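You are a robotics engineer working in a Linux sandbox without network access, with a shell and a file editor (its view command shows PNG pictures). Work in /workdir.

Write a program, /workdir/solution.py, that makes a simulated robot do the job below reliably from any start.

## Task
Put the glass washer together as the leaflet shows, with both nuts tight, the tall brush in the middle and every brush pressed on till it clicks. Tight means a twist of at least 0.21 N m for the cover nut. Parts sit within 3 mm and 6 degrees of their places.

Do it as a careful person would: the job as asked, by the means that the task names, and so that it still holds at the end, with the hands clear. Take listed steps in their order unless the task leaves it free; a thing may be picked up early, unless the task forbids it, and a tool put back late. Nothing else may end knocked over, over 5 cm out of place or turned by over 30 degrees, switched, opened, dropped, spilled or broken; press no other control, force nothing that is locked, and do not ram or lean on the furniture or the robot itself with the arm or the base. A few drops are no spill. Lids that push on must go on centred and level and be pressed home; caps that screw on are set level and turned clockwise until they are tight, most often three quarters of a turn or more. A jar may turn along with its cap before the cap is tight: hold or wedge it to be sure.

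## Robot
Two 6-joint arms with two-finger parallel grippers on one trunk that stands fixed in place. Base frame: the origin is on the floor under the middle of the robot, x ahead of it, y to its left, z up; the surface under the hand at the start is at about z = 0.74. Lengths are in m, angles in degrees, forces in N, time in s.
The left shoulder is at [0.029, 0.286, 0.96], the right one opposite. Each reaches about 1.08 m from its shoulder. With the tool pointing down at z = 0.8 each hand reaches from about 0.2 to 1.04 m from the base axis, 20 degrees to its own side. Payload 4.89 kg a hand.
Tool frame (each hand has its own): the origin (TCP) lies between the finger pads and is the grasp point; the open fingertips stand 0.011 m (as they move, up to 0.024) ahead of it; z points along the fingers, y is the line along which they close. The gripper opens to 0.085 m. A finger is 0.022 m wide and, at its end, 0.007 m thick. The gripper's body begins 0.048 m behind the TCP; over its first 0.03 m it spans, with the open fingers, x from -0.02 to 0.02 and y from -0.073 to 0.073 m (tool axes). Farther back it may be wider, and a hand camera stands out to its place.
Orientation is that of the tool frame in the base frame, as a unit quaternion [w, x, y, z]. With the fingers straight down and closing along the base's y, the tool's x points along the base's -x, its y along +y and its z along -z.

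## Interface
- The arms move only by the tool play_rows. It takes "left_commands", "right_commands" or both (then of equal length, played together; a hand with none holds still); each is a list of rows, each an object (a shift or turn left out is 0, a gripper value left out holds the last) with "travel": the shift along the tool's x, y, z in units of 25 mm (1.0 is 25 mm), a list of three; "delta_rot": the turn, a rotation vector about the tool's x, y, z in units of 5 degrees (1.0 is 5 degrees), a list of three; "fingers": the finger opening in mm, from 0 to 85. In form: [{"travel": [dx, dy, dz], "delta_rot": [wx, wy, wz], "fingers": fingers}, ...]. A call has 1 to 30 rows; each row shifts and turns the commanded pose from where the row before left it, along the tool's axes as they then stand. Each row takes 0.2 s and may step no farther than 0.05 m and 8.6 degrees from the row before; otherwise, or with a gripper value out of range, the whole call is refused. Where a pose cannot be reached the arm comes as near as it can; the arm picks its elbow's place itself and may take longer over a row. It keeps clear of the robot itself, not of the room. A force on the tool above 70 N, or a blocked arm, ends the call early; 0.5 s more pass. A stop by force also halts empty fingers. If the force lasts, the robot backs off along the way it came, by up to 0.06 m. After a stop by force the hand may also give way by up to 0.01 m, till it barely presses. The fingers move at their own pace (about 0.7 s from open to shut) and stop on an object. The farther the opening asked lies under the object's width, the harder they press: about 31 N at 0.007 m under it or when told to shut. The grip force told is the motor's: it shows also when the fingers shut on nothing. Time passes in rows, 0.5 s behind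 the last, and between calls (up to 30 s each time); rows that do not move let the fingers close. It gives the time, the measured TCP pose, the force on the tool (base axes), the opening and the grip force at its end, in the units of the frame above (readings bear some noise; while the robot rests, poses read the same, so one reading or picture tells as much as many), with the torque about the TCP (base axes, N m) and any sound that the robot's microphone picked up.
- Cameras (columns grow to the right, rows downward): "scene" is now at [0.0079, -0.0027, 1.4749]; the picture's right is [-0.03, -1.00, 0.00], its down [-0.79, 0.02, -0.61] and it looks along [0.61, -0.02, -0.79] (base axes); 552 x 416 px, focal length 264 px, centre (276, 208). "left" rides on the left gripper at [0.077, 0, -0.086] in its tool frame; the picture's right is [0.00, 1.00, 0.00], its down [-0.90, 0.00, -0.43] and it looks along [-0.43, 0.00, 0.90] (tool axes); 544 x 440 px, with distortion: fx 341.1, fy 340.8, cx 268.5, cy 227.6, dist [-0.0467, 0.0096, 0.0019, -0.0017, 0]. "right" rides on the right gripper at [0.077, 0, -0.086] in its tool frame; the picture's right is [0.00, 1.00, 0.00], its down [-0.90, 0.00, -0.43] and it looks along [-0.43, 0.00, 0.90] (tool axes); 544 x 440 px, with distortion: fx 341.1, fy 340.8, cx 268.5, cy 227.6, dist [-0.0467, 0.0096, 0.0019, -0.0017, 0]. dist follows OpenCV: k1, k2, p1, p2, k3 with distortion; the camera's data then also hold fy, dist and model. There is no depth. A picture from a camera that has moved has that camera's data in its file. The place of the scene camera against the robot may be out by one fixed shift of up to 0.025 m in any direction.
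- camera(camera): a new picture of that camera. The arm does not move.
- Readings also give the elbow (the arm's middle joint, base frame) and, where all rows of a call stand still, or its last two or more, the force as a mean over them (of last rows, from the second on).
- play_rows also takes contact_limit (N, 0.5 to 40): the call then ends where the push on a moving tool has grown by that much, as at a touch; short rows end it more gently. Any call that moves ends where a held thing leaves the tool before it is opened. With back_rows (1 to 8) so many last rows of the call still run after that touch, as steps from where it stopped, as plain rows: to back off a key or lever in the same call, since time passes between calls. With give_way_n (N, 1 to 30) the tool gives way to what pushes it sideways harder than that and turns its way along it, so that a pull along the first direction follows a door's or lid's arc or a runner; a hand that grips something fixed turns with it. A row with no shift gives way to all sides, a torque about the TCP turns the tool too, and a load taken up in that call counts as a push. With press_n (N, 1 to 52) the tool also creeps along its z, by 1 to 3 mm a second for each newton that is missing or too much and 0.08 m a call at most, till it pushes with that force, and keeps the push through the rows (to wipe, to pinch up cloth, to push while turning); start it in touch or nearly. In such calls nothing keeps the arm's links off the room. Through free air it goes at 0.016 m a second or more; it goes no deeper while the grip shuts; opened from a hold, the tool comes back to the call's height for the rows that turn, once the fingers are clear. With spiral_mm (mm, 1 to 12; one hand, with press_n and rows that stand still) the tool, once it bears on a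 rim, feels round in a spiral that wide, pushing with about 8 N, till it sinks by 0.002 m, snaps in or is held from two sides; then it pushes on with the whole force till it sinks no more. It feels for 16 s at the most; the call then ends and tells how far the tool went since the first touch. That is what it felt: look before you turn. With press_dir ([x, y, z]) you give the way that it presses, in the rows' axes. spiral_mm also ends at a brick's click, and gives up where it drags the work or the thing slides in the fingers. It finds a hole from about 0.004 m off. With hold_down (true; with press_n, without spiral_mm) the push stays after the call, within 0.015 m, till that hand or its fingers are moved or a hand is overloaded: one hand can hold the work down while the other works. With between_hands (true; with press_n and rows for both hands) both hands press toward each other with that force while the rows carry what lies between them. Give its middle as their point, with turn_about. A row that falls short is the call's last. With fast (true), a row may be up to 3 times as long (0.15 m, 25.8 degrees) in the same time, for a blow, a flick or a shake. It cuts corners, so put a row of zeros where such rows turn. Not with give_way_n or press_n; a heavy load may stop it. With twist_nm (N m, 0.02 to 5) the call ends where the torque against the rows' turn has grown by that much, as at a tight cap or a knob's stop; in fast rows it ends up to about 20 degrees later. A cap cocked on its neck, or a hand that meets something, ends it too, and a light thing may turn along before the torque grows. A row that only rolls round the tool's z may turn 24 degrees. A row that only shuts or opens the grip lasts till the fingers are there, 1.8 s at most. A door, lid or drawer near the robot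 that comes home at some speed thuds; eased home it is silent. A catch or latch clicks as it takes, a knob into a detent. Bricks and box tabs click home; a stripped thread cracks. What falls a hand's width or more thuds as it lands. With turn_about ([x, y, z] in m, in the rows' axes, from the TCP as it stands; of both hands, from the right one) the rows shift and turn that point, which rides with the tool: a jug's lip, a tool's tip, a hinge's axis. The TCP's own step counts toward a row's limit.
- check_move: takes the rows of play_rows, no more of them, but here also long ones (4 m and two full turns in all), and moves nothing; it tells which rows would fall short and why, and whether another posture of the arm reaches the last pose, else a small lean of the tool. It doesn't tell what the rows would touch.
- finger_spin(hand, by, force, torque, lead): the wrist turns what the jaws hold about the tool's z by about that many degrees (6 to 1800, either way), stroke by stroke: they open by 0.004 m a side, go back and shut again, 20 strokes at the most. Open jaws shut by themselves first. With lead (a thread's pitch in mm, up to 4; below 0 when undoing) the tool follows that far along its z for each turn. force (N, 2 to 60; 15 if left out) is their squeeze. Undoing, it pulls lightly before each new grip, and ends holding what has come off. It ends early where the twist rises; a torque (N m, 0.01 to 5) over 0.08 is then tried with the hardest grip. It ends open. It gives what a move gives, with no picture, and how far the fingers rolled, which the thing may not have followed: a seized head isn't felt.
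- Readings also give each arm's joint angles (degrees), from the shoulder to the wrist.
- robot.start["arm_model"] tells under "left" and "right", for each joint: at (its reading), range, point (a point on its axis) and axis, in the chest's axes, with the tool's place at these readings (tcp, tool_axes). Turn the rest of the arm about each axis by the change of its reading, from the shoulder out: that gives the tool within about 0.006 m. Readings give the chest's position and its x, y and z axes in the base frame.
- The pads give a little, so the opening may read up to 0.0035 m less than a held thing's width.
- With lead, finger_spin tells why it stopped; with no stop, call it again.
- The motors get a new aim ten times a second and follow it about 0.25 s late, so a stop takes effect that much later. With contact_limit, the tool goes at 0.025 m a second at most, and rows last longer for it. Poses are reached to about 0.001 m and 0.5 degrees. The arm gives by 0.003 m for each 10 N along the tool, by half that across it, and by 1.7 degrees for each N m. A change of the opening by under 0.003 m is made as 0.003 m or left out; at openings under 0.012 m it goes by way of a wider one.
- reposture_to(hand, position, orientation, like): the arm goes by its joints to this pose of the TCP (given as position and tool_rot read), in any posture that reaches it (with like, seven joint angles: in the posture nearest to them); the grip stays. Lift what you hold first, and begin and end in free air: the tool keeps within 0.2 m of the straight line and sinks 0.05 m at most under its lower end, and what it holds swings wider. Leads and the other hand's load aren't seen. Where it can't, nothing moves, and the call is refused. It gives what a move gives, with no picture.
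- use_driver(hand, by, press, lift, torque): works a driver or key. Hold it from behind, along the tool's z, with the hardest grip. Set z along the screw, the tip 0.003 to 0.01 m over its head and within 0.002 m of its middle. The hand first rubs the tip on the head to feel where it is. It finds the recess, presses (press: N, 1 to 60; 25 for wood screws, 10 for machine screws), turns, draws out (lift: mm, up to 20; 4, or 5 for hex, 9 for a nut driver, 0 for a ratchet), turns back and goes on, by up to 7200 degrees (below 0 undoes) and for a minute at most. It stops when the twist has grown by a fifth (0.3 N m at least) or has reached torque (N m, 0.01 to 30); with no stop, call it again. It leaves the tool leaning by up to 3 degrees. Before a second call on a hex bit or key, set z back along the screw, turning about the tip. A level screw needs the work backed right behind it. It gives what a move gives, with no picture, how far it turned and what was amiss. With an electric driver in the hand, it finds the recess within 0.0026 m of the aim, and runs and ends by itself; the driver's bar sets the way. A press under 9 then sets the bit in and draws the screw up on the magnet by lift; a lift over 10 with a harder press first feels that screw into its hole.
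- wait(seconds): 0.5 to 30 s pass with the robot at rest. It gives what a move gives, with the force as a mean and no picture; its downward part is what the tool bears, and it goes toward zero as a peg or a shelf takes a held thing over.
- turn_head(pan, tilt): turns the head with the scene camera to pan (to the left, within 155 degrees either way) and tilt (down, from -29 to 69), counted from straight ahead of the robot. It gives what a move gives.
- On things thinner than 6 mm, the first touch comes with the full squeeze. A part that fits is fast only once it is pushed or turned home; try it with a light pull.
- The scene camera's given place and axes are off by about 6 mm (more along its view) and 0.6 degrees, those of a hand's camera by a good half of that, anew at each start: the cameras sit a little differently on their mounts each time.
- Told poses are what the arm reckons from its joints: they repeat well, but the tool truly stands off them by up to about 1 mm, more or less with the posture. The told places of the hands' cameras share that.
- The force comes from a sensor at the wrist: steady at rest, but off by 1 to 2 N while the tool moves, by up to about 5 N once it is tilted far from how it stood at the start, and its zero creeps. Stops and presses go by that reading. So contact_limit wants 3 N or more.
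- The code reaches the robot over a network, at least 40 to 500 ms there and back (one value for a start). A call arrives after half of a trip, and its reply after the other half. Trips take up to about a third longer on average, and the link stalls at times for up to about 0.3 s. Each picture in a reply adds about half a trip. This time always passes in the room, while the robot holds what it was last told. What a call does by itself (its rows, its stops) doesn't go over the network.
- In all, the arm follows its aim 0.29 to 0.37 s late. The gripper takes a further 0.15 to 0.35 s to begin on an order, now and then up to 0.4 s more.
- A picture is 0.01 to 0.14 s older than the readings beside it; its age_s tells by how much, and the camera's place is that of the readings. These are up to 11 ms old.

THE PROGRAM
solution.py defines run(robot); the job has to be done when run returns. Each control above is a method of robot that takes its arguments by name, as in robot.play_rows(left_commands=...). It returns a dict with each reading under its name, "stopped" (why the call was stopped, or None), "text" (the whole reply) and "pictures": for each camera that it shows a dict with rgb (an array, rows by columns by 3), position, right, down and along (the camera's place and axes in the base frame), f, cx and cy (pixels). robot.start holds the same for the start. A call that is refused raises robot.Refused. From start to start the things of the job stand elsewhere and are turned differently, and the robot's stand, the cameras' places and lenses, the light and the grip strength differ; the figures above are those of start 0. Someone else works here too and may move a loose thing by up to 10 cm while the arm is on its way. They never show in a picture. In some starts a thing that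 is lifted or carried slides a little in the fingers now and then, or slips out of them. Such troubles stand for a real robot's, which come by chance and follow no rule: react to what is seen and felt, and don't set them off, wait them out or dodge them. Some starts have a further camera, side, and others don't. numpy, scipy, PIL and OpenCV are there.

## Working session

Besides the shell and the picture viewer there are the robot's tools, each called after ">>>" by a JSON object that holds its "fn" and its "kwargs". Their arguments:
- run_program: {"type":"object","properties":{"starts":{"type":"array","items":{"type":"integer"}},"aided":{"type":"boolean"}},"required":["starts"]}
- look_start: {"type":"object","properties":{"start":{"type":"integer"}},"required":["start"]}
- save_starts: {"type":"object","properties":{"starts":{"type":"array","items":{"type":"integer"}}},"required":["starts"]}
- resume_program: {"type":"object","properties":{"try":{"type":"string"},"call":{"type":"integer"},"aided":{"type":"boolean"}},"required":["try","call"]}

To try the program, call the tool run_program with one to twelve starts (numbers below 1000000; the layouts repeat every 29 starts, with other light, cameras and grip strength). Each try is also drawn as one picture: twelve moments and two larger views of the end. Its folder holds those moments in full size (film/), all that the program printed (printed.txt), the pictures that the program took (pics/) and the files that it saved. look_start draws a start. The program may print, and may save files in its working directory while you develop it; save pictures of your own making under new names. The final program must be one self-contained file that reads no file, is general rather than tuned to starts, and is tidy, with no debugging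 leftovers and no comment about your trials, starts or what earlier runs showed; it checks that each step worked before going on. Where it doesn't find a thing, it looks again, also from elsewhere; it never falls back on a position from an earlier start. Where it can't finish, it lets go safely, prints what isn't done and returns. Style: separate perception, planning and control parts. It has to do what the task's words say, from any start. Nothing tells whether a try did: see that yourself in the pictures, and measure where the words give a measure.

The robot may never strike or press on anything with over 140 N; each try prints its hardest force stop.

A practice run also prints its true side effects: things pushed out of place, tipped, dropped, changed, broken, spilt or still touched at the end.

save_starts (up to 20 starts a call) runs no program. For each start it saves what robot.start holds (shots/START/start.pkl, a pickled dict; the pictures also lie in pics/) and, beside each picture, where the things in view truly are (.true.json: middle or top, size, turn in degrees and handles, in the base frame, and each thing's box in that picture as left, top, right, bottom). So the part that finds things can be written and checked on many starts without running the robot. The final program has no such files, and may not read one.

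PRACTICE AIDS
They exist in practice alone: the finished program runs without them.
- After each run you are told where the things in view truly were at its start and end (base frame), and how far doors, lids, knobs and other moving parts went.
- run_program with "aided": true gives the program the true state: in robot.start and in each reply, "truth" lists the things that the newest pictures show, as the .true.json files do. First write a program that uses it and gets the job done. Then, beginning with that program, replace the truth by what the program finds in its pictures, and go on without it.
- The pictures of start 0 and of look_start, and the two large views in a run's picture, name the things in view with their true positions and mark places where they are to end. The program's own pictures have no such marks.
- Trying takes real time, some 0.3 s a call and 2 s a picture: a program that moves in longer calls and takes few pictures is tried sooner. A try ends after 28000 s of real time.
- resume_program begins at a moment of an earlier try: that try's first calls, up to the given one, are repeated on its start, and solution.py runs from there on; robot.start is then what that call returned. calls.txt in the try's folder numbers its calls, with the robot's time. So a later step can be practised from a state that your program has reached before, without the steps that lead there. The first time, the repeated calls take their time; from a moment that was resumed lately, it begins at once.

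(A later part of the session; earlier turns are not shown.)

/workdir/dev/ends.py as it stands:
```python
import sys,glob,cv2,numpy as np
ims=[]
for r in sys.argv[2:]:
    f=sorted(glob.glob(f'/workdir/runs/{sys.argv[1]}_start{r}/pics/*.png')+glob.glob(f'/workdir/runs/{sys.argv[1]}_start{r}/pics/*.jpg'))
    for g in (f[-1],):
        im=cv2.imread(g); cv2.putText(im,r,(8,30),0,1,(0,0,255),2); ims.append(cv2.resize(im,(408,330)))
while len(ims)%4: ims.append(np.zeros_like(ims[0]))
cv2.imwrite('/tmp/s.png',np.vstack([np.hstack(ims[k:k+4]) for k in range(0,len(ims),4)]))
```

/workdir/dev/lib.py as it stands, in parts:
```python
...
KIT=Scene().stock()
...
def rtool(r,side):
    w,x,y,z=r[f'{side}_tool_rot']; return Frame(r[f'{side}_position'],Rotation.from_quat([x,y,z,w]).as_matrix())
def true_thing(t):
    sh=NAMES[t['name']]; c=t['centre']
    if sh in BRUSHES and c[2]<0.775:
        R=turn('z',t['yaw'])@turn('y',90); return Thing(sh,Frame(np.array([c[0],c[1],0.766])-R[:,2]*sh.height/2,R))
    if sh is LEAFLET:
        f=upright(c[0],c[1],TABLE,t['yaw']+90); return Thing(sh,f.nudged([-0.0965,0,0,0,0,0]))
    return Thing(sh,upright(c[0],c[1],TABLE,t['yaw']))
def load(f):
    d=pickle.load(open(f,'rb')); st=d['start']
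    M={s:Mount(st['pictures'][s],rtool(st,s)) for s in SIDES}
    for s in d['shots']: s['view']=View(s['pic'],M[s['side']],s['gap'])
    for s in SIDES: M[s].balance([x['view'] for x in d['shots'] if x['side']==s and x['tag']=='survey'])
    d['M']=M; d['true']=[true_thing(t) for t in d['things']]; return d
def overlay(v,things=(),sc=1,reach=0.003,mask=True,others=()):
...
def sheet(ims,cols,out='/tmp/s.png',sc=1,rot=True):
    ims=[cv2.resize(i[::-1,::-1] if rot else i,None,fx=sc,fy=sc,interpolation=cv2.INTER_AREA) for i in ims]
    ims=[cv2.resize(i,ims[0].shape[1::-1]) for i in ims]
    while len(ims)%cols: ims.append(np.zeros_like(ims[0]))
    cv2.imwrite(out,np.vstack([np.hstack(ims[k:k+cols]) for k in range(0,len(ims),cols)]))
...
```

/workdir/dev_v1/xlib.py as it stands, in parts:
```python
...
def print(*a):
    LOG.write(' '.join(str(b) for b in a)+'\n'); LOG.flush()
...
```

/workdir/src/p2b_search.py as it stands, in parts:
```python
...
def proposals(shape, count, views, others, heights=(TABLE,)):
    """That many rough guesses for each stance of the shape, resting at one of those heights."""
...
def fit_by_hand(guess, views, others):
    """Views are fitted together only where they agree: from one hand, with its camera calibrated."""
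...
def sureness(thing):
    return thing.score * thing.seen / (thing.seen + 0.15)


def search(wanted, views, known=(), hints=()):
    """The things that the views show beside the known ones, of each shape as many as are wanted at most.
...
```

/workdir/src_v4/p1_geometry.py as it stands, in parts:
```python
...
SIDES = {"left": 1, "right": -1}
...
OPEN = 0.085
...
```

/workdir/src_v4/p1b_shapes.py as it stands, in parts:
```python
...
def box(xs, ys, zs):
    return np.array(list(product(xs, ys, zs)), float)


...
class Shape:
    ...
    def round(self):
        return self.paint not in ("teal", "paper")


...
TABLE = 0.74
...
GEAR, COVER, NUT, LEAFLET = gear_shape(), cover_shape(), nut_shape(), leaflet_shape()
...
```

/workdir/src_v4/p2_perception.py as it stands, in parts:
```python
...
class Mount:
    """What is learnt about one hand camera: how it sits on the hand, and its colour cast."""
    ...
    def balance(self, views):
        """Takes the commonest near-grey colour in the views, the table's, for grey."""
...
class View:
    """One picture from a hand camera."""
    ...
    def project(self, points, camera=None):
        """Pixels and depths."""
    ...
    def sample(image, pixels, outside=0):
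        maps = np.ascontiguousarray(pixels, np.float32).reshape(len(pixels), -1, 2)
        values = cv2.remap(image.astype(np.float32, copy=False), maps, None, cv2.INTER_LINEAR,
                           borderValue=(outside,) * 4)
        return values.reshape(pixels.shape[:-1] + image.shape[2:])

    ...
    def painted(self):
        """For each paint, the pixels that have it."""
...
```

>>> {"fn": "run_program", "kwargs": {"starts": [112,113,114,115,116,117,118,119,120,121,122,123], "aided": false}}

```text
start 112: the program ran to its end; ended at 1146 s after 486 calls; force stops 0; side effects: none; picture: runs/029_start112/film.png
truly, at the start (base frame, m): glass washer base middle [0.419, 0.017, 0.767], turned 90.0 degrees; brush gear middle [0.422, 0.205, 0.769], turned 42.0 degrees; brush gear middle [0.491, 0.451, 0.769], turned -9.0 degrees; brush gear middle [0.648, -0.201, 0.769], turned -167.0 degrees; brush gear middle [0.61, 0.014, 0.769], turned -152.0 degrees; brush gear middle [0.356, -0.218, 0.769], turned -45.0 degrees; gear cover middle [0.62, 0.275, 0.753], turned -87.0 degrees; tall brush middle [0.408, -0.338, 0.766], turned 52.0 degrees; short brush middle [0.571, -0.455, 0.766], turned -42.0 degrees; short brush middle [0.529, -0.253, 0.766], turned -170.0 degrees; short brush middle [0.682, 0.428, 0.766], turned -17.0 degrees; short brush middle [0.367, 0.323, 0.766], turned 156.0 degrees; cover nut middle [0.503, -0.135, 0.749], turned -162.0 degrees; cover nut middle [0.695, -0.003, 0.749], turned 103.0 degrees; leaflet middle [0.873, 0.041, 0.873], turned -91.0 degrees
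truly, at the end (base frame, m): glass washer base middle [0.419, 0.017, 0.767], turned 90.0 degrees; brush gear middle [0.419, 0.017, 0.789], turned 43.0 degrees; brush gear middle [0.369, 0.067, 0.789], turned -25.0 degrees; brush gear middle [0.468, -0.032, 0.789], turned 178.0 degrees; brush gear middle [0.468, 0.067, 0.789], turned -137.0 degrees; brush gear middle [0.37, -0.032, 0.789], turned -30.0 degrees; gear cover middle [0.419, 0.017, 0.785], turned -90.0 degrees; tall brush middle [0.419, 0.017, 0.878], turned -90.0 degrees; short brush middle [0.468, -0.032, 0.858], turned -106.0 degrees; short brush middle [0.468, 0.067, 0.858], turned -75.0 degrees; short brush middle [0.369, 0.067, 0.858], turned 76.0 degrees; short brush middle [0.37, -0.032, 0.858], turned 105.0 degrees; cover nut middle [0.419, -0.058, 0.785], turned 176.0 degrees; cover nut middle [0.418, 0.092, 0.785], turned 82.0 degrees

start 113: the program ran to its end; ended at 1714 s after 646 calls; force stops 0; side effects: none; picture: runs/029_start113/film.png
truly, at the start (base frame, m): glass washer base middle [0.534, -0.007, 0.767], turned -13.0 degrees; brush gear middle [0.534, 0.286, 0.769], turned 96.0 degrees; brush gear middle [0.527, 0.418, 0.769], turned -169.0 degrees; brush gear middle [0.818, -0.082, 0.769], turned -36.0 degrees; brush gear middle [0.562, -0.283, 0.769], turned 169.0 degrees; brush gear middle [0.568, -0.446, 0.769], turned 125.0 degrees; gear cover middle [0.766, 0.206, 0.753], turned -85.0 degrees; tall brush middle [0.692, -0.186, 0.766], turned 61.0 degrees; short brush middle [0.703, -0.433, 0.766], turned -151.0 degrees; short brush middle [0.857, -0.25, 0.766], turned 160.0 degrees; short brush middle [0.844, 0.401, 0.766], turned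 -92.0 degrees; short brush middle [0.699, 0.413, 0.766], turned -141.0 degrees; cover nut middle [0.851, 0.009, 0.749], turned 131.0 degrees; cover nut middle [0.769, 0.056, 0.749], turned -56.0 degrees; leaflet middle [1.013, 0.076, 0.873], turned -87.0 degrees
truly, at the end (base frame, m): glass washer base middle [0.533, -0.006, 0.767], turned -13.0 degrees; brush gear middle [0.473, -0.044, 0.789], turned 99.0 degrees; brush gear middle [0.57, -0.067, 0.789], turned -65.0 degrees; brush gear middle [0.533, -0.006, 0.789], turned 124.0 degrees; gear cover middle [0.534, -0.006, 0.785], turned -14.0 degrees; tall brush middle [0.533, -0.006, 0.878], turned -85.0 degrees; short brush middle [0.593, 0.03, 0.858], turned -90.0 degrees; short brush middle [0.57, -0.067, 0.858], turned -120.0 degrees; short brush middle [0.497, 0.053, 0.858], turned -176.0 degrees; short brush middle [0.473, -0.044, 0.858], turned 90.0 degrees; cover nut middle [0.46, 0.011, 0.785], turned 167.0 degrees
Looking again because the left hand has lost the gear.
Looking again because the left hand did not get there: stopped in row 20 (left hand): the held thing left the tool; the commanded pose is now the measured one.

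start 114: the program ran to its end; ended at 1237 s after 513 calls; force stops 0; side effects: none; picture: runs/029_start114/film.png
truly, at the start (base frame, m): glass washer base middle [0.465, 0.064, 0.767], turned -93.0 degrees; brush gear middle [0.407, 0.287, 0.769], turned -71.0 degrees; brush gear middle [0.297, 0.285, 0.769], turned -103.0 degrees; brush gear middle [0.316, -0.088, 0.769], turned 4.0 degrees; brush gear middle [0.354, -0.197, 0.769], turned 133.0 degrees; brush gear middle [0.308, -0.318, 0.769], turned -22.0 degrees; gear cover middle [0.57, 0.275, 0.753], turned -87.0 degrees; tall brush middle [0.602, -0.197, 0.766], turned -25.0 degrees; short brush middle [0.469, -0.422, 0.766], turned 156.0 degrees; short brush middle [0.64, 0.094, 0.766], turned -115.0 degrees; short brush middle [0.579, 0.453, 0.766], turned 71.0 degrees; short brush middle [0.329, 0.406, 0.766], turned 172.0 degrees; cover nut middle [0.478, -0.075, 0.749], turned -78.0 degrees; cover nut middle [0.548, -0.107, 0.749], turned 164.0 degrees; leaflet middle [0.814, 0.055, 0.873], turned -93.0 degrees
truly, at the end (base frame, m): glass washer base middle [0.465, 0.064, 0.767], turned -93.0 degrees; brush gear middle [0.465, 0.063, 0.789], turned -75.0 degrees; brush gear middle [0.512, 0.011, 0.789], turned -119.0 degrees; brush gear middle [0.413, 0.016, 0.789], turned 23.0 degrees; brush gear middle [0.517, 0.11, 0.789], turned -8.0 degrees; gear cover middle [0.464, 0.064, 0.785], turned -93.0 degrees; tall brush middle [0.465, 0.063, 0.878], turned -91.0 degrees; short brush middle [0.512, 0.011, 0.858], turned -119.0 degrees; short brush middle [0.418, 0.115, 0.858], turned 76.0 degrees; short brush middle [0.413, 0.016, 0.858], turned -136.0 degrees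; short brush middle [0.517, 0.11, 0.858], turned 104.0 degrees; cover nut middle [0.468, 0.138, 0.785], turned -158.0 degrees; cover nut middle [0.461, -0.011, 0.785], turned -172.0 degrees
Looking again because the short brush is not where it was seen.

start 115: the program ran to its end; ended at 1424 s after 571 calls; force stops 0; side effects: none; picture: runs/029_start115/film.png
truly, at the start (base frame, m): glass washer base middle [0.447, -0.1, 0.767], turned -86.0 degrees; brush gear middle [0.645, -0.029, 0.769], turned 93.0 degrees; brush gear middle [0.667, -0.304, 0.769], turned 101.0 degrees; brush gear middle [0.412, -0.261, 0.769], turned 85.0 degrees; gear cover middle [0.517, 0.148, 0.753], turned 0.0 degrees; short brush middle [0.498, -0.514, 0.766], turned -137.0 degrees; short brush middle [0.484, -0.385, 0.766], turned 20.0 degrees; short brush middle [0.635, 0.333, 0.766], turned -149.0 degrees; cover nut middle [0.667, -0.209, 0.749], turned 78.0 degrees; leaflet middle [0.817, 0.015, 0.873], turned -91.0 degrees
truly, at the end (base frame, m): glass washer base middle [0.447, -0.1, 0.767], turned -86.0 degrees; brush gear middle [0.4, -0.152, 0.789], turned 108.0 degrees; brush gear middle [0.447, -0.1, 0.789], turned 28.0 degrees; brush gear middle [0.493, -0.048, 0.789], turned 116.0 degrees; brush gear middle [0.499, -0.146, 0.789], turned 158.0 degrees; gear cover middle [0.446, -0.1, 0.785], turned -86.0 degrees; tall brush middle [0.447, -0.1, 0.878], turned -84.0 degrees; short brush middle [0.4, -0.152, 0.858], turned -59.0 degrees; short brush middle [0.394, -0.054, 0.858], turned -102.0 degrees; short brush middle [0.493, -0.048, 0.858], turned 119.0 degrees; short brush middle [0.499, -0.146, 0.858], turned 74.0 degrees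; cover nut middle [0.442, -0.025, 0.785], turned -2.0 degrees; cover nut middle [0.451, -0.175, 0.785], turned 56.0 degrees
Looking again because the right hand did not get there: stopped in row 12 (right hand): the held thing left the tool; the commanded pose is now the measured one.
Looking again because the short brush is not where it was seen.

start 116: the program ran to its end; ended at 1276 s after 484 calls; force stops 0; side effects: none; picture: runs/029_start116/film.png
truly, at the start (base frame, m): glass washer base middle [0.571, -0.046, 0.767], turned -113.0 degrees; brush gear middle [0.606, 0.212, 0.769], turned 31.0 degrees; brush gear middle [0.42, 0.182, 0.769], turned 33.0 degrees; brush gear middle [0.603, -0.405, 0.769], turned 18.0 degrees; brush gear middle [0.436, -0.252, 0.769], turned 178.0 degrees; brush gear middle [0.551, -0.252, 0.769], turned -56.0 degrees; gear cover middle [0.476, 0.398, 0.753], turned 172.0 degrees; tall brush middle [0.459, -0.461, 0.766], turned 164.0 degrees; short brush middle [0.785, -0.424, 0.766], turned -38.0 degrees; short brush middle [0.676, -0.27, 0.766], turned 37.0 degrees; short brush middle [0.673, 0.368, 0.766], turned 2.0 degrees; short brush middle [0.702, 0.51, 0.766], turned 52.0 degrees; cover nut middle [0.375, 0.091, 0.749], turned 6.0 degrees; cover nut middle [0.772, -0.213, 0.749], turned 178.0 degrees; leaflet middle [0.918, 0.031, 0.873], turned -90.0 degrees
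truly, at the end (base frame, m): glass washer base middle [0.571, -0.046, 0.767], turned -113.0 degrees; brush gear middle [0.571, -0.046, 0.789], turned 32.0 degrees; brush gear middle [0.506, -0.073, 0.789], turned 33.0 degrees; brush gear middle [0.636, -0.019, 0.789], turned 18.0 degrees; brush gear middle [0.598, -0.111, 0.789], turned 133.0 degrees; brush gear middle [0.544, 0.02, 0.789], turned -105.0 degrees; gear cover middle [0.571, -0.046, 0.785], turned -113.0 degrees; tall brush middle [0.571, -0.046, 0.878], turned -90.0 degrees; short brush middle [0.506, -0.073, 0.858], turned -89.0 degrees; short brush middle [0.636, -0.019, 0.858], turned -90.0 degrees; short brush middle [0.598, -0.111, 0.858], turned 46.0 degrees; short brush middle [0.544, 0.02, 0.858], turned 46.0 degrees; cover nut middle [0.542, -0.115, 0.785], turned -19.0 degrees; cover nut middle [0.599, 0.024, 0.785], turned 157.0 degrees

start 117: the program ran to its end; ended at 1188 s after 467 calls; force stops 0; side effects: none; picture: runs/029_start117/film.png
truly, at the start (base frame, m): glass washer base middle [0.389, -0.126, 0.767], turned 95.0 degrees; brush gear middle [0.372, 0.077, 0.769], turned 159.0 degrees; brush gear middle [0.355, 0.276, 0.769], turned 52.0 degrees; brush gear middle [0.793, -0.282, 0.769], turned 143.0 degrees; brush gear middle [0.461, -0.331, 0.769], turned 176.0 degrees; brush gear middle [0.718, -0.435, 0.769], turned 23.0 degrees; gear cover middle [0.595, 0.129, 0.753], turned 87.0 degrees; tall brush middle [0.511, -0.54, 0.766], turned 47.0 degrees; short brush middle [0.591, -0.388, 0.766], turned -46.0 degrees; short brush middle [0.586, -0.269, 0.766], turned 13.0 degrees; short brush middle [0.63, 0.347, 0.766], turned 150.0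 degrees; short brush middle [0.391, 0.409, 0.766], turned -61.0 degrees; cover nut middle [0.593, -0.072, 0.749], turned 107.0 degrees; cover nut middle [0.527, -0.061, 0.749], turned 77.0 degrees; leaflet middle [0.865, 0.042, 0.873], turned -97.0 degrees
truly, at the end (base frame, m): glass washer base middle [0.388, -0.127, 0.767], turned 95.0 degrees; brush gear middle [0.389, -0.126, 0.789], turned 159.0 degrees; brush gear middle [0.442, -0.172, 0.789], turned 37.0 degrees; brush gear middle [0.434, -0.074, 0.789], turned 158.0 degrees; brush gear middle [0.344, -0.18, 0.789], turned -169.0 degrees; brush gear middle [0.335, -0.081, 0.789], turned 8.0 degrees; gear cover middle [0.388, -0.127, 0.785], turned 95.0 degrees; tall brush middle [0.389, -0.126, 0.878], turned -91.0 degrees; short brush middle [0.442, -0.172, 0.858], turned -104.0 degrees; short brush middle [0.335, -0.081, 0.858], turned -105.0 degrees; short brush middle [0.434, -0.074, 0.858], turned 120.0 degrees; short brush middle [0.344, -0.18, 0.858], turned 120.0 degrees; cover nut middle [0.382, -0.052, 0.785], turned 90.0 degrees; cover nut middle [0.395, -0.201, 0.785], turned 55.0 degrees

start 118: the program ran to its end; ended at 1318 s after 636 calls; force stops 0; side effects: none; picture: runs/029_start118/film.png
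truly, at the start (base frame, m): glass washer base middle [0.571, -0.005, 0.767], turned -91.0 degrees; brush gear middle [0.462, 0.226, 0.769], turned 114.0 degrees; brush gear middle [0.724, 0.062, 0.769], turned -168.0 degrees; brush gear middle [0.528, -0.283, 0.769], turned -135.0 degrees; gear cover middle [0.664, 0.229, 0.753], turned -81.0 degrees; tall brush middle [0.657, -0.466, 0.766], turned 78.0 degrees; short brush middle [0.482, -0.407, 0.766], turned 44.0 degrees; short brush middle [0.683, -0.197, 0.766], turned 162.0 degrees; short brush middle [0.805, 0.407, 0.766], turned -139.0 degrees; short brush middle [0.609, 0.416, 0.766], turned -102.0 degrees; cover nut middle [0.742, -0.298, 0.749], turned 55.0 degrees; cover nut middle [0.75, -0.12, 0.749], turned -180.0 degrees; leaflet middle [0.903, 0.091, 0.873], turned -90.0 degrees
truly, at the end (base frame, m): glass washer base middle [0.571, -0.006, 0.767], turned -91.0 degrees; brush gear middle [0.571, -0.006, 0.789], turned 117.0 degrees; brush gear middle [0.62, 0.043, 0.789], turned 129.0 degrees; brush gear middle [0.521, -0.054, 0.789], turned 23.0 degrees; brush gear middle [0.62, -0.056, 0.789], turned -150.0 degrees; gear cover middle [0.57, -0.006, 0.785], turned -91.0 degrees; tall brush middle [0.571, -0.006, 0.878], turned -91.0 degrees; short brush middle [0.62, -0.056, 0.858], turned -105.0 degrees; short brush middle [0.521, -0.054, 0.858], turned -75.0 degrees; short brush middle [0.62, 0.043, 0.858], turned 105.0 degrees; short brush middle [0.521, 0.044, 0.858], turned 76.0 degrees; cover nut middle [0.57, -0.081, 0.785], turned 32.0 degrees

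start 119: the program ran to its end; ended at 1451 s after 582 calls; force stops 0; side effects: none; picture: runs/029_start119/film.png
truly, at the start (base frame, m): glass washer base middle [0.561, 0.066, 0.767], turned -89.0 degrees; brush gear middle [0.614, -0.177, 0.769], turned -164.0 degrees; brush gear middle [0.695, -0.342, 0.769], turned 47.0 degrees; gear cover middle [0.678, 0.277, 0.753], turned -89.0 degrees; short brush middle [0.532, -0.376, 0.766], turned -144.0 degrees; short brush middle [0.721, -0.231, 0.766], turned -176.0 degrees; short brush middle [0.743, 0.465, 0.766], turned -167.0 degrees; short brush middle [0.566, 0.504, 0.766], turned 88.0 degrees; cover nut middle [0.757, -0.045, 0.749], turned 179.0 degrees; cover nut middle [0.659, -0.101, 0.749], turned -101.0 degrees; leaflet middle [0.917, 0.126, 0.873], turned -87.0 degrees
truly, at the end (base frame, m): glass washer base middle [0.56, 0.066, 0.767], turned -89.0 degrees; brush gear middle [0.56, 0.067, 0.789], turned 53.0 degrees; brush gear middle [0.512, 0.016, 0.789], turned 108.0 degrees; brush gear middle [0.61, 0.018, 0.789], turned 145.0 degrees; brush gear middle [0.509, 0.115, 0.789], turned 33.0 degrees; gear cover middle [0.559, 0.065, 0.785], turned -89.0 degrees; tall brush middle [0.56, 0.067, 0.878], turned -90.0 degrees; short brush middle [0.61, 0.018, 0.858], turned -104.0 degrees; short brush middle [0.608, 0.117, 0.858], turned -75.0 degrees; short brush middle [0.512, 0.016, 0.858], turned 102.0 degrees; short brush middle [0.509, 0.115, 0.858], turned 71.0 degrees; cover nut middle [0.558, 0.141, 0.785], turned 146.0 degrees; cover nut middle [0.561, -0.009, 0.785], turned -122.0 degrees
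Looking again because the gear is not where it was seen.
Looking again because the left hand did not get there: stopped in row 30 (left hand): the held thing left the tool; the commanded pose is now the measured one.

start 120: the program ran to its end; ended at 1313 s after 489 calls; force stops 0; side effects: none; picture: runs/029_start120/film.png
truly, at the start (base frame, m): glass washer base middle [0.47, -0.068, 0.767], turned -86.0 degrees; brush gear middle [0.637, -0.055, 0.769], turned 6.0 degrees; brush gear middle [0.734, -0.392, 0.769], turned 163.0 degrees; gear cover middle [0.554, 0.156, 0.753], turned -9.0 degrees; tall brush middle [0.517, -0.468, 0.766], turned 49.0 degrees; short brush middle [0.405, -0.33, 0.766], turned 11.0 degrees; short brush middle [0.6, 0.327, 0.798], turned -71.0 degrees; cover nut middle [0.543, -0.212, 0.749], turned -50.0 degrees; cover nut middle [0.592, -0.323, 0.749], turned 43.0 degrees; leaflet middle [0.812, -0.042, 0.873], turned -88.0 degrees
truly, at the end (base frame, m): glass washer base middle [0.47, -0.068, 0.767], turned -87.0 degrees; brush gear middle [0.522, -0.115, 0.789], turned -8.0 degrees; brush gear middle [0.417, -0.021, 0.789], turned 138.0 degrees; brush gear middle [0.47, -0.068, 0.789], turned 163.0 degrees; brush gear middle [0.424, -0.121, 0.789], turned -147.0 degrees; gear cover middle [0.47, -0.069, 0.785], turned -87.0 degrees; tall brush middle [0.47, -0.068, 0.878], turned -90.0 degrees; short brush middle [0.522, -0.115, 0.858], turned -105.0 degrees; short brush middle [0.417, -0.021, 0.858], turned -106.0 degrees; short brush middle [0.516, -0.016, 0.858], turned -41.0 degrees; short brush middle [0.424, -0.121, 0.858], turned -79.0 degrees; cover nut middle [0.465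, 0.007, 0.785], turned -65.0 degrees; cover nut middle [0.474, -0.143, 0.785], turned 20.0 degrees
Looking again because the nut was not gripped.

start 121: the program ran to its end; ended at 1363 s after 523 calls; force stops 0; side effects: none; picture: runs/029_start121/film.png
truly, at the start (base frame, m): glass washer base middle [0.56, -0.098, 0.767], turned -89.0 degrees; brush gear middle [0.398, -0.014, 0.769], turned 115.0 degrees; brush gear middle [0.464, 0.172, 0.769], turned 172.0 degrees; brush gear middle [0.904, -0.396, 0.769], turned 112.0 degrees; brush gear middle [0.395, -0.308, 0.769], turned -62.0 degrees; brush gear middle [0.715, -0.411, 0.769], turned -38.0 degrees; gear cover middle [0.67, 0.125, 0.753], turned -87.0 degrees; tall brush middle [0.496, -0.629, 0.766], turned -53.0 degrees; short brush middle [0.549, -0.459, 0.766], turned 139.0 degrees; short brush middle [0.76, -0.125, 0.766], turned -41.0 degrees; short brush middle [0.697, 0.314, 0.766], turned 51.0 degrees; short brush middle [0.458, 0.353, 0.766], turned -33.0 degrees; cover nut middle [0.785, -0.262, 0.749], turned 154.0 degrees; cover nut middle [0.774, -0.029, 0.749], turned -17.0 degrees
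truly, at the end (base frame, m): glass washer base middle [0.559, -0.097, 0.767], turned -89.0 degrees; brush gear middle [0.509, -0.049, 0.789], turned 100.0 degrees; brush gear middle [0.61, -0.147, 0.789], turned 161.0 degrees; brush gear middle [0.608, -0.047, 0.789], turned 127.0 degrees; brush gear middle [0.56, -0.097, 0.789], turned -62.0 degrees; brush gear middle [0.511, -0.147, 0.789], turned -23.0 degrees; gear cover middle [0.56, -0.099, 0.785], turned -89.0 degrees; tall brush middle [0.56, -0.097, 0.878], turned -90.0 degrees; short brush middle [0.511, -0.147, 0.858], turned -74.0 degrees; short brush middle [0.61, -0.147, 0.858], turned -106.0 degrees; short brush middle [0.608, -0.047, 0.858], turned 105.0 degrees; short brush middle [0.509, -0.049, 0.858], turned 76.0 degrees; cover nut middle [0.56, -0.172, 0.785], turned 131.0 degrees; cover nut middle [0.558, -0.022, 0.785], turned -53.0 degrees
Looking again because the gear is not where it was seen.

start 122: the program ran to its end; ended at 1081 s after 484 calls; force stops 0; side effects: none; picture: runs/029_start122/film.png
truly, at the start (base frame, m): glass washer base middle [0.46, 0.05, 0.767], turned -90.0 degrees; brush gear middle [0.563, 0.428, 0.769], turned -101.0 degrees; brush gear middle [0.694, -0.263, 0.769], turned -1.0 degrees; gear cover middle [0.579, 0.26, 0.753], turned 175.0 degrees; tall brush middle [0.62, -0.37, 0.766], turned 15.0 degrees; short brush middle [0.562, -0.176, 0.766], turned 166.0 degrees; short brush middle [0.732, 0.404, 0.766], turned 89.0 degrees; cover nut middle [0.595, -0.075, 0.749], turned 95.0 degrees; cover nut middle [0.639, 0.031, 0.749], turned 85.0 degrees; leaflet middle [0.819, 0.017, 0.873], turned -86.0 degrees
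truly, at the end (base frame, m): glass washer base middle [0.46, 0.05, 0.767], turned -90.0 degrees; brush gear middle [0.51, 0.1, 0.789], turned -87.0 degrees; brush gear middle [0.41, 0.001, 0.789], turned 14.0 degrees; brush gear middle [0.509, 0.0, 0.789], turned 51.0 degrees; brush gear middle [0.459, 0.05, 0.789], turned 112.0 degrees; gear cover middle [0.459, 0.05, 0.785], turned 90.0 degrees; tall brush middle [0.459, 0.05, 0.878], turned -90.0 degrees; short brush middle [0.509, 0.0, 0.858], turned -105.0 degrees; short brush middle [0.41, 0.001, 0.858], turned -74.0 degrees; short brush middle [0.51, 0.1, 0.858], turned 106.0 degrees; short brush middle [0.411, 0.1, 0.858], turned 76.0 degrees; cover nut middle [0.46, -0.025, 0.785], turned 61.0 degrees

start 123: the program ran to its end; ended at 1198 s after 519 calls; force stops 0; side effects: none; picture: runs/029_start123/film.png
truly, at the start (base frame, m): glass washer base middle [0.527, 0.032, 0.767], turned 102.0 degrees; brush gear middle [0.487, 0.469, 0.769], turned -69.0 degrees; brush gear middle [0.51, 0.268, 0.769], turned 180.0 degrees; brush gear middle [0.726, -0.153, 0.769], turned -175.0 degrees; brush gear middle [0.646, -0.477, 0.769], turned 174.0 degrees; brush gear middle [0.429, -0.266, 0.769], turned -111.0 degrees; gear cover middle [0.678, 0.276, 0.753], turned -93.0 degrees; tall brush middle [0.684, -0.359, 0.766], turned 9.0 degrees; short brush middle [0.572, -0.26, 0.766], turned 85.0 degrees; short brush middle [0.764, -0.25, 0.766], turned -141.0 degrees; short brush middle [0.645, 0.464, 0.766], turned -114.0 degrees; short brush middle [0.4, 0.269, 0.766], turned 140.0 degrees; cover nut middle [0.773, 0.038, 0.749], turned 79.0 degrees; cover nut middle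 [0.783, -0.029, 0.749], turned -1.0 degrees; leaflet middle [0.939, 0.048, 0.873], turned -89.0 degrees
truly, at the end (base frame, m): glass washer base middle [0.527, 0.033, 0.767], turned 102.0 degrees; brush gear middle [0.586, -0.006, 0.789], turned -68.0 degrees; brush gear middle [0.469, 0.071, 0.789], turned 174.0 degrees; brush gear middle [0.488, -0.026, 0.789], turned -82.0 degrees; gear cover middle [0.528, 0.032, 0.785], turned -79.0 degrees; tall brush middle [0.526, 0.032, 0.878], turned -89.0 degrees; short brush middle [0.488, -0.026, 0.858], turned -59.0 degrees; short brush middle [0.565, 0.091, 0.858], turned -59.0 degrees; short brush middle [0.586, -0.006, 0.858], turned 75.0 degrees; short brush middle [0.469, 0.071, 0.858], turned 89.0 degrees; cover nut middle [0.542, -0.041, 0.785], turned 61.0 degrees; cover nut middle [0.512, 0.106, 0.785], turned -31.0 degrees
Looking again because the gear is not where it was seen.
```

```bash
cd /workdir; python dev/ends.py 029 112 113 114 115 116 117 118 119 120 121 122 123; cp /tmp/s.png /tmp/ends029.png; for s in 117 118; do awk '{print $4}' runs/029_start$s/calls.txt | sort | uniq -c | tr '\n' ' '; echo; done; awk '{printf "%s", ($4=="camera"?"C":$4=="check_move"?"k":$4=="finger_spin"?"S":".")}' runs/029_start118/calls.txt; echo; echo;  awk '{printf "%s", ($4=="camera"?"C":$4=="check_move"?"k":$4=="finger_spin"?"S":".")}' runs/029_start120/calls.txt; echo; ls runs/029_start120/pics | grep png | tr '\n' ' '
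```

```text
     72 camera     102 check_move      14 finger_spin     279 play_rows 
    124 camera     154 check_move      14 finger_spin     344 play_rows 
.k.k.Ck.Ck.Ck.Ck.k.Ck.Ck.Ck.Ck.Ck.Ck.Ck.Ck.Ck.Ck.Ck.Ck.k.Ck.Ck.Ck.Ck.Ck.Ck.Ck.Ck.Ck.Ck.Ck.Ck.Ck.k.Ck.Ck.Ck.Ck.Ck.Ck.Ck.Ck.Ck.Ck.k.Ck.Ck.Ck.Ck.Ck.Ck.Ck.Ck.Ck.Ck.Ck.Ck.Ck.k.Ck.Ck.Ck.Ck.Ck.Ck.Ck.Ck.Ck.Ck.Ck.Ck.Ck.k.Ck.Ck.Ck.Ck.Ck.C.k..C.k.C....k.Ck.C.k..C.k.C......k.Ck.C.k..C.k.C...........k.Ck.k.C.k..C.k.C....k.Ck.C.k..C.k.C.....k.Ck.k.C.k..C.k.C.....k.Ck.k.C.k..C.k.C........k.Ck...S.S.S.S.S..S.S.....k.Ck.C.k..C.k.C......k.Ck...S.S.S..S.S.S.S.....k.Ck.C.k...k.k.C.......k.k.C.........k.Ck.k.C.k...k.k.C.....k.k..C.........k.Ck.C.k...k.k.C.......k.k.C........k.Ck..C.k...k.k.C.....k.k.C.......k.Ck.C.k...k.k.C.....k.k.C.......k.C..k.k.

..k.k.Ck.Ck.Ck.Ck.k.Ck.Ck.Ck.Ck.Ck.Ck.Ck.Ck.Ck.k.Ck.Ck.Ck.Ck.Ck.k.C.k..C.k.C......k.Ck.C.k..C.k.C....k.Ck.C.k..C.k.C....k.Ck.k.C.k..C.k.C....k.Ck.C.k..C.k.C....k.Ck.C.k..C.k.C.....k.Ck.k.C..k..C.k.C....k.Ck...S.S.S.S.S.S.S.....k.Ck.C.k.....k.Ck.Ck.Ck.Ck.k.Ck.Ck.Ck.Ck.k.Ck.Ck.Ck.Ck.Ck.C.k..C.k.C.....k.Ck...S.S.S.S.S.S.S.....k.Ck.C.k...k.k.C.....k.k.C.......k.Ck.k.C.k...k.k.C......k.k.C.......k.Ck.k.C.k...k..k.C......k.k.C........k.Ck.C...k...k..C.......k.Ck.C...k...k.C........k.C..k.k.
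000_left.png 000_right.png 000_scene.png 000_side.png 008_left.png 012_left.png 016_left.png 019_left.png 026_right.png 029_right.png 033_right.png 037_right.png 041_right.png 045_right.png 049_right.png 053_right.png 057_right.png 064_left.png 068_left.png 071_left.png 075_left.png 079_left.png 086_right.png 091_right.png 097_right.png 107_right.png 111_right.png 116_right.png 121_right.png 129_right.png 132_right.png 138_right.png 143_right.png 150_right.png 156_left.png 162_left.png 166_left.png 174_left.png 177_left.png 183_left.png 188_left.png 195_left.png 199_left.png 204_left.png 209_left.png 217_left.png 223_right.png 229_right.png 234_right.png 241_right.png 273_right.png 277_right.png 287_right.png 290_right.png 293_right.png 296_right.png 302_left.png 305_left.png 308_left.png 311_left.png 316_right.png 320_right.png 323_right.png 326_right.png 329_right.png 332_right.png 337_right.png 342_right.png 350_right.png 379_right.png 382_right.png 392_right.png 403_left.png 413_left.png 418_right.png 429_right.png 440_left.png 450_left.png 456_right.png 467_right.png 479_left.png 490_left.png 493_left.png 504_left.png 515_left.png 518_left.png 528_left.png 539_left.png 
```

View /tmp/ends029.png

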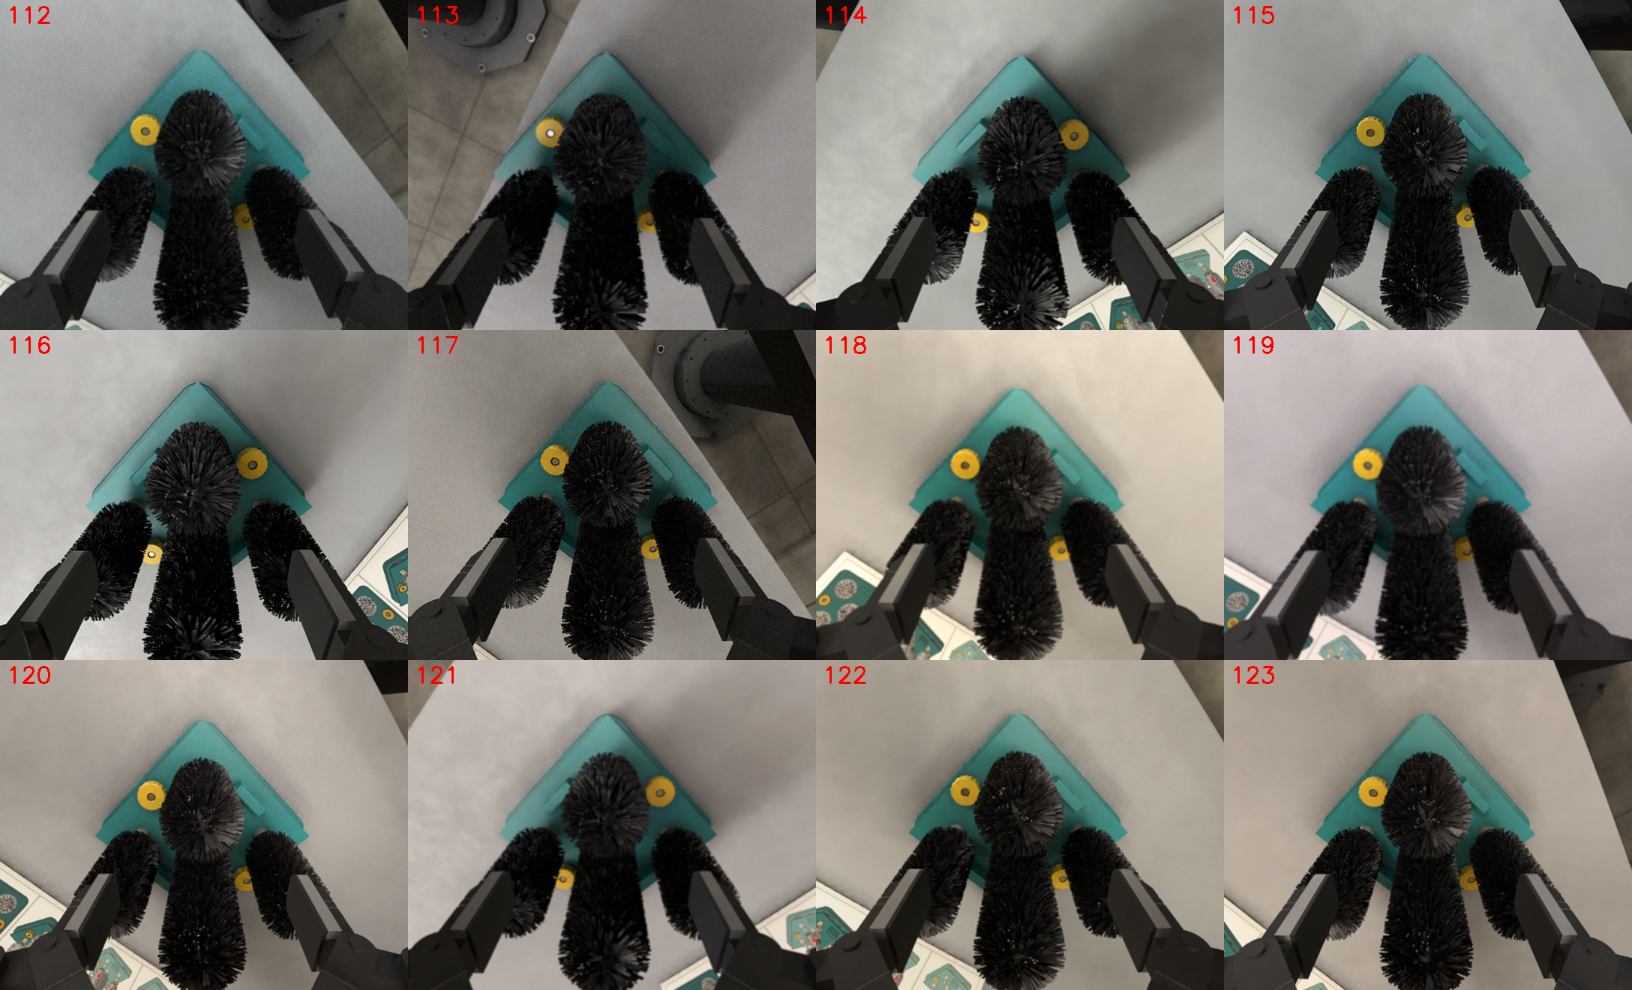

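```bash
cd /workdir; cat runs/029_start118/pics/007_left.json 2>/dev/null | head -c 700; ls runs/029_start118/pics | head -12; cat >> dev/lib.py <<'E'
import json
def loadpics(name):
    """Views of a run of the final build, from its pics folder."""
    d=f'/workdir/runs/{name}/pics/'; k=int(name.split('start')[1]); st=pickle.load(open(f'/workdir/shots/{k%29}/start.pkl','rb'))
    M={s:Mount(st['pictures'][s],rtool(st,s)) for s in SIDES}; V=[]
    for f in sorted(glob.glob(d+'*.png')):
        n,s=os.path.basename(f)[:-4].split('_')
        if s in SIDES and int(n)>0:
            p=json.load(open(f[:-4]+'.json')); p['rgb']=cv2.imread(f)[...,::-1].copy(); v=View(p,M[s],OPEN); v.side=s; v.n=int(n); V.append(v)
    for s in SIDES: M[s].balance([v for v in V[:8] if v.side==s])
    return V
E
cat > /tmp/l.py <<'E'
exec(open('/workdir/dev/lib.py').read())
V=loadpics('029_start118'); T=true_thing(dict(name='leaflet',centre=[0.903,0.091,0.873],yaw=-90))
S=V[:8]
print([(g.frame.origin.round(3).tolist(),round(g.frame.yaw),round(float(g.score),2)) for g in proposals(LEAFLET,11,S,[])], T.frame.origin)
f=fit_by_hand(T,S,[]); print(f.score,f.seen,sureness(f))
print([(t.shape.name,round(t.score,2)) for t in search(KIT,S)])
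ims=[]
for v in S:
    im=overlay(v,[T]); ims.append(im)
for v in S: ims.append(np.dstack([v.painted['paper']*255]*3).astype(np.uint8))
sheet(ims,4,sc=0.6)
E
python /tmp/l.py
```

```text
{"position": [0.3996, 0.4407, 1.1801], "right": [-0.0028, 1.0, -0.0035], "down": [0.9832, 0.0034, 0.1821], "along": [0.1821, -0.0029, -0.9832], "f": 341.1, "cx": 268.5, "cy": 227.6, "fy": 340.8, "dist": [-0.0467, 0.0096, 0.0019, -0.0017, 0], "model": "radial", "age_s": 0.038}000_left.json
000_left.png
000_right.json
000_right.png
000_scene.json
000_scene.png
000_side.json
000_side.png
007_left.json
007_left.png
010_left.json
010_left.png
[([0.814, 0.03, 0.74], -2, 0.32)] [0.8065 0.091  0.74  ]
0.9537572254335259 0.865 0.812807881773399
[('cover', np.float64(0.94)), ('washer', np.float64(0.88)), ('short brush', np.float64(0.98)), ('short brush', np.float64(0.89)), ('tall brush', np.float64(0.88)), ('short brush', np.float64(0.86)), ('short brush', np.float64(0.84)), ('gear', np.float64(0.99)), ('gear', np.float64(0.88)), ('gear', np.float64(0.89)), ('gear', np.float64(0.87)), ('gear', np.float64(0.8)), ('nut', np.float64(1.0)), ('nut', np.float64(1.0))]
```

View /tmp/s.png

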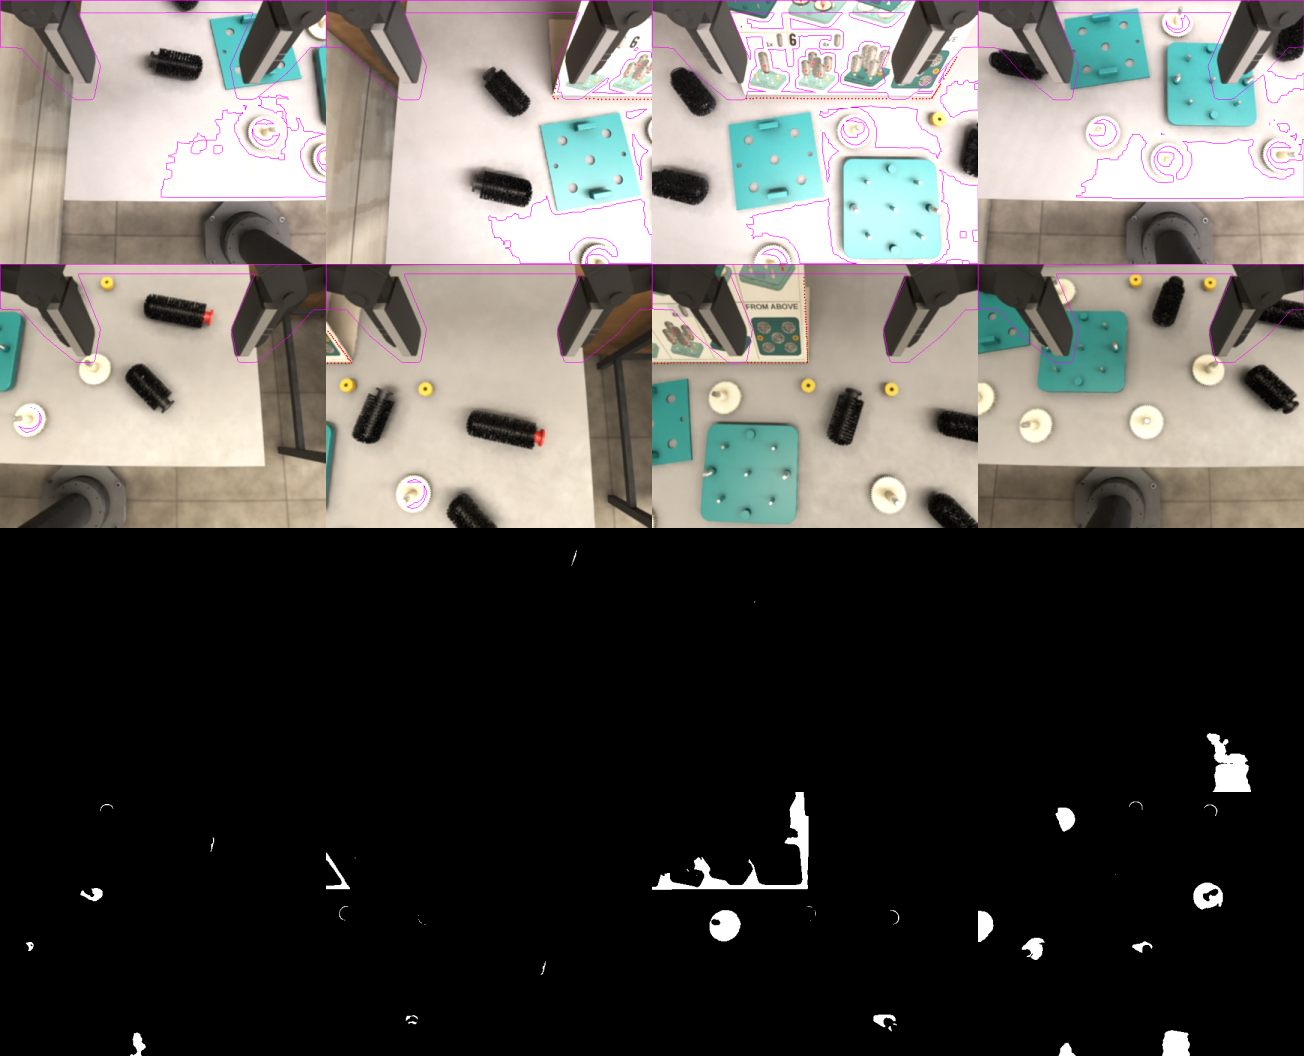

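```bash
cd /workdir; cat > dev/t_leaf.py <<'E'
exec(open('/workdir/dev/lib.py').read())
L=pickle.load(open('dev/layouts.pkl','rb'))
def runs():
    seen={}
    for d in sorted(glob.glob('/workdir/runs/0*_start*')):
        n=os.path.basename(d)
        if int(n[:3])>=19 and len(glob.glob(d+'/pics/*.png'))>50 and int(n[:3]) not in (25,26,27,28): seen[int(n.split('start')[1])]=n
    return seen
def survey(name,gain=(1,1),n=8):
    d=f'/workdir/runs/{name}/pics/'; k=int(name.split('start')[1]); st=pickle.load(open(f'/workdir/shots/{k%29}/start.pkl','rb'))
    M={s:Mount(st['pictures'][s],rtool(st,s)) for s in SIDES}; V=[]
    for f in sorted(glob.glob(d+'*.png'),key=lambda f:int(os.path.basename(f).split('_')[0])):
        m,s=os.path.basename(f)[:-4].split('_')
        if s in SIDES and int(m)>0 and len(V)<n:
            p=json.load(open(f[:-4]+'.json')); p['rgb']=np.clip(cv2.imread(f)[...,::-1]*float(gain[s=='right']),0,255).astype(np.uint8); v=View(p,M[s],OPEN); v.side=s; V.append(v)
    for s in SIDES: M[s].balance([v for v in V[:8] if v.side==s])
    return V,[true_thing(t) for t in L[k%29]]
def level(V,side):
    P=box(np.arange(0.35,0.75,0.01),np.arange(-0.3,0.3,0.01),[TABLE]); x=[]
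    for v in V:
        if v.side==side: g=v.sample(v.rgb[...,1],v.project(P)[0][:,None],-1).ravel(); x+=list(g[g>=0])
    return np.percentile(x,70)
if __name__=='__main__':
    A=[]
    for k,n in runs().items():
        V,T=survey(n); A.append((k,level(V,'left'),level(V,'right')))
    A=np.array(A); print(len(A),np.percentile(A[:,1:],[0,10,50,75,90,95,100]).round()); print(A[np.argsort(-A[:,1:].max(axis=1))[:10]].round()); print(np.corrcoef(A[:,1],A[:,2])[0,1])
E
timeout 500 python dev/t_leaf.py
python - <<'E'
import cv2,numpy as np
f=lambda n:cv2.resize(cv2.imread(f'/workdir/runs/029_start120/pics/{n}.png')[::-1,::-1],(408,330))
cv2.imwrite('/tmp/s.png',np.vstack([np.hstack([f(n) for n in r]) for r in (['033_right','277_right','293_right'],['290_right','320_right','332_right'])]))
E
```

```text
64 [ 90. 144. 169. 184. 194. 205. 254.]
[[118. 254. 193.]
 [104. 232. 174.]
 [115. 218. 169.]
 [  1. 214. 172.]
 [ 16. 196. 207.]
 [ 84. 207. 191.]
 [  2. 203. 206.]
 [ 66. 202. 195.]
 [ 18. 199. 141.]
 [  3. 197. 151.]]
0.3512972456632398
```

View /tmp/s.png

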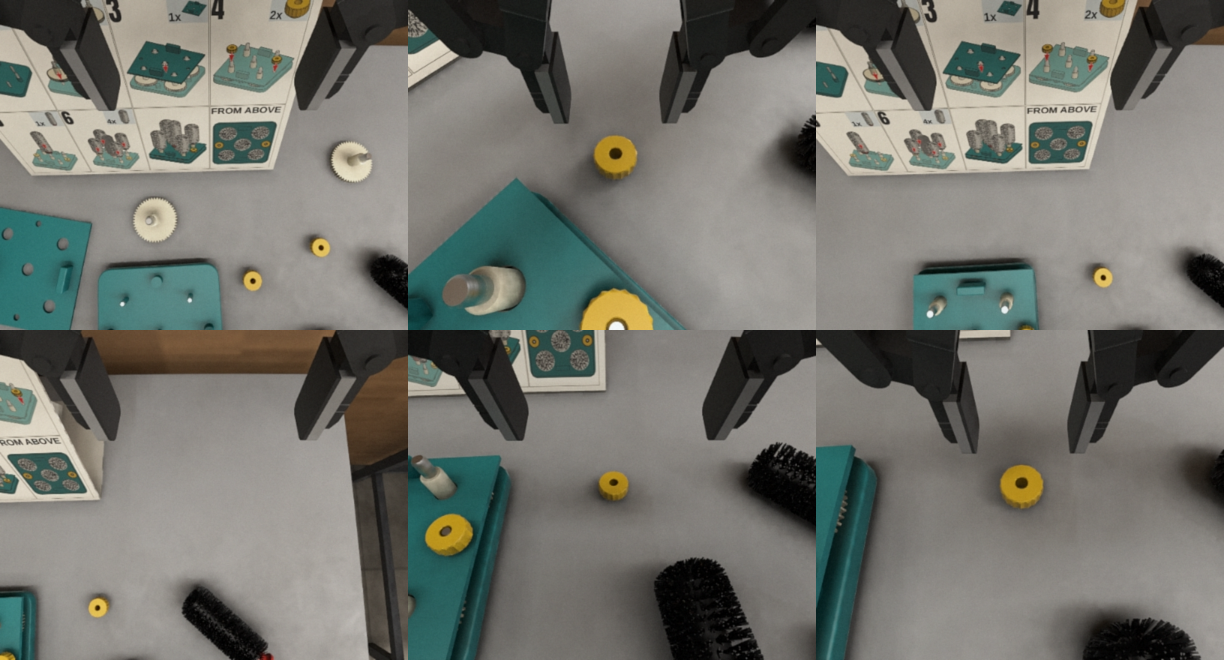

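```bash
cd /workdir; cat > dev/t_leaf2.py <<'E'
import sys
ARG=sys.argv[1:]
exec(open('/workdir/dev/t_leaf.py').read().replace("__name__=='__main__'","False"))
R=list(runs().items())
for want in [eval(a) for a in ARG]:
    bad=[]; wrong=[]; errs=[]
    for k,n in R[::2]+[r for r in R[1::2] if r[0] in (118,104,115)]:
        V,T=survey(n); g=[w/level(V,s) if w else 1 for w,s in zip(want,SIDES)]
        if any(want): V,T=survey(n,g)
        t=[t for t in T if t.shape is LEAFLET][0]; F=search(Counter([LEAFLET]),V)
        if not F: bad.append(k)
        else:
            e=np.linalg.norm(F[0].frame.origin-t.frame.origin); errs.append(e)
            if e>0.015: wrong.append((k,round(e,3)))
    print(want,'n',len(bad)+len(errs),'missed',len(bad),bad[:8],'wrong',wrong,'max err %.3f'%max(errs or [0]),flush=True)
E
(OMP_NUM_THREADS=1 timeout 560 python dev/t_leaf2.py "(0,0)" "(254,0)" > /tmp/a.txt 2>&1 &) ; OMP_NUM_THREADS=1 timeout 560 python dev/t_leaf2.py "(0,254)" "(235,235)"; sleep 15; cat /tmp/a.txt
```

```text
(0, 254) n 33 missed 11 [68, 2, 12, 16, 18, 104, 114, 116] wrong [] max err 0.011
(235, 235) n 33 missed 33 [13, 20, 22, 24, 27, 3, 58, 60] wrong [] max err 0.000
(0, 0) n 33 missed 1 [118] wrong [] max err 0.009
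(254, 0) n 33 missed 10 [20, 24, 27, 12, 102, 106, 108, 110] wrong [(22, np.float64(0.064))] max err 0.064
```

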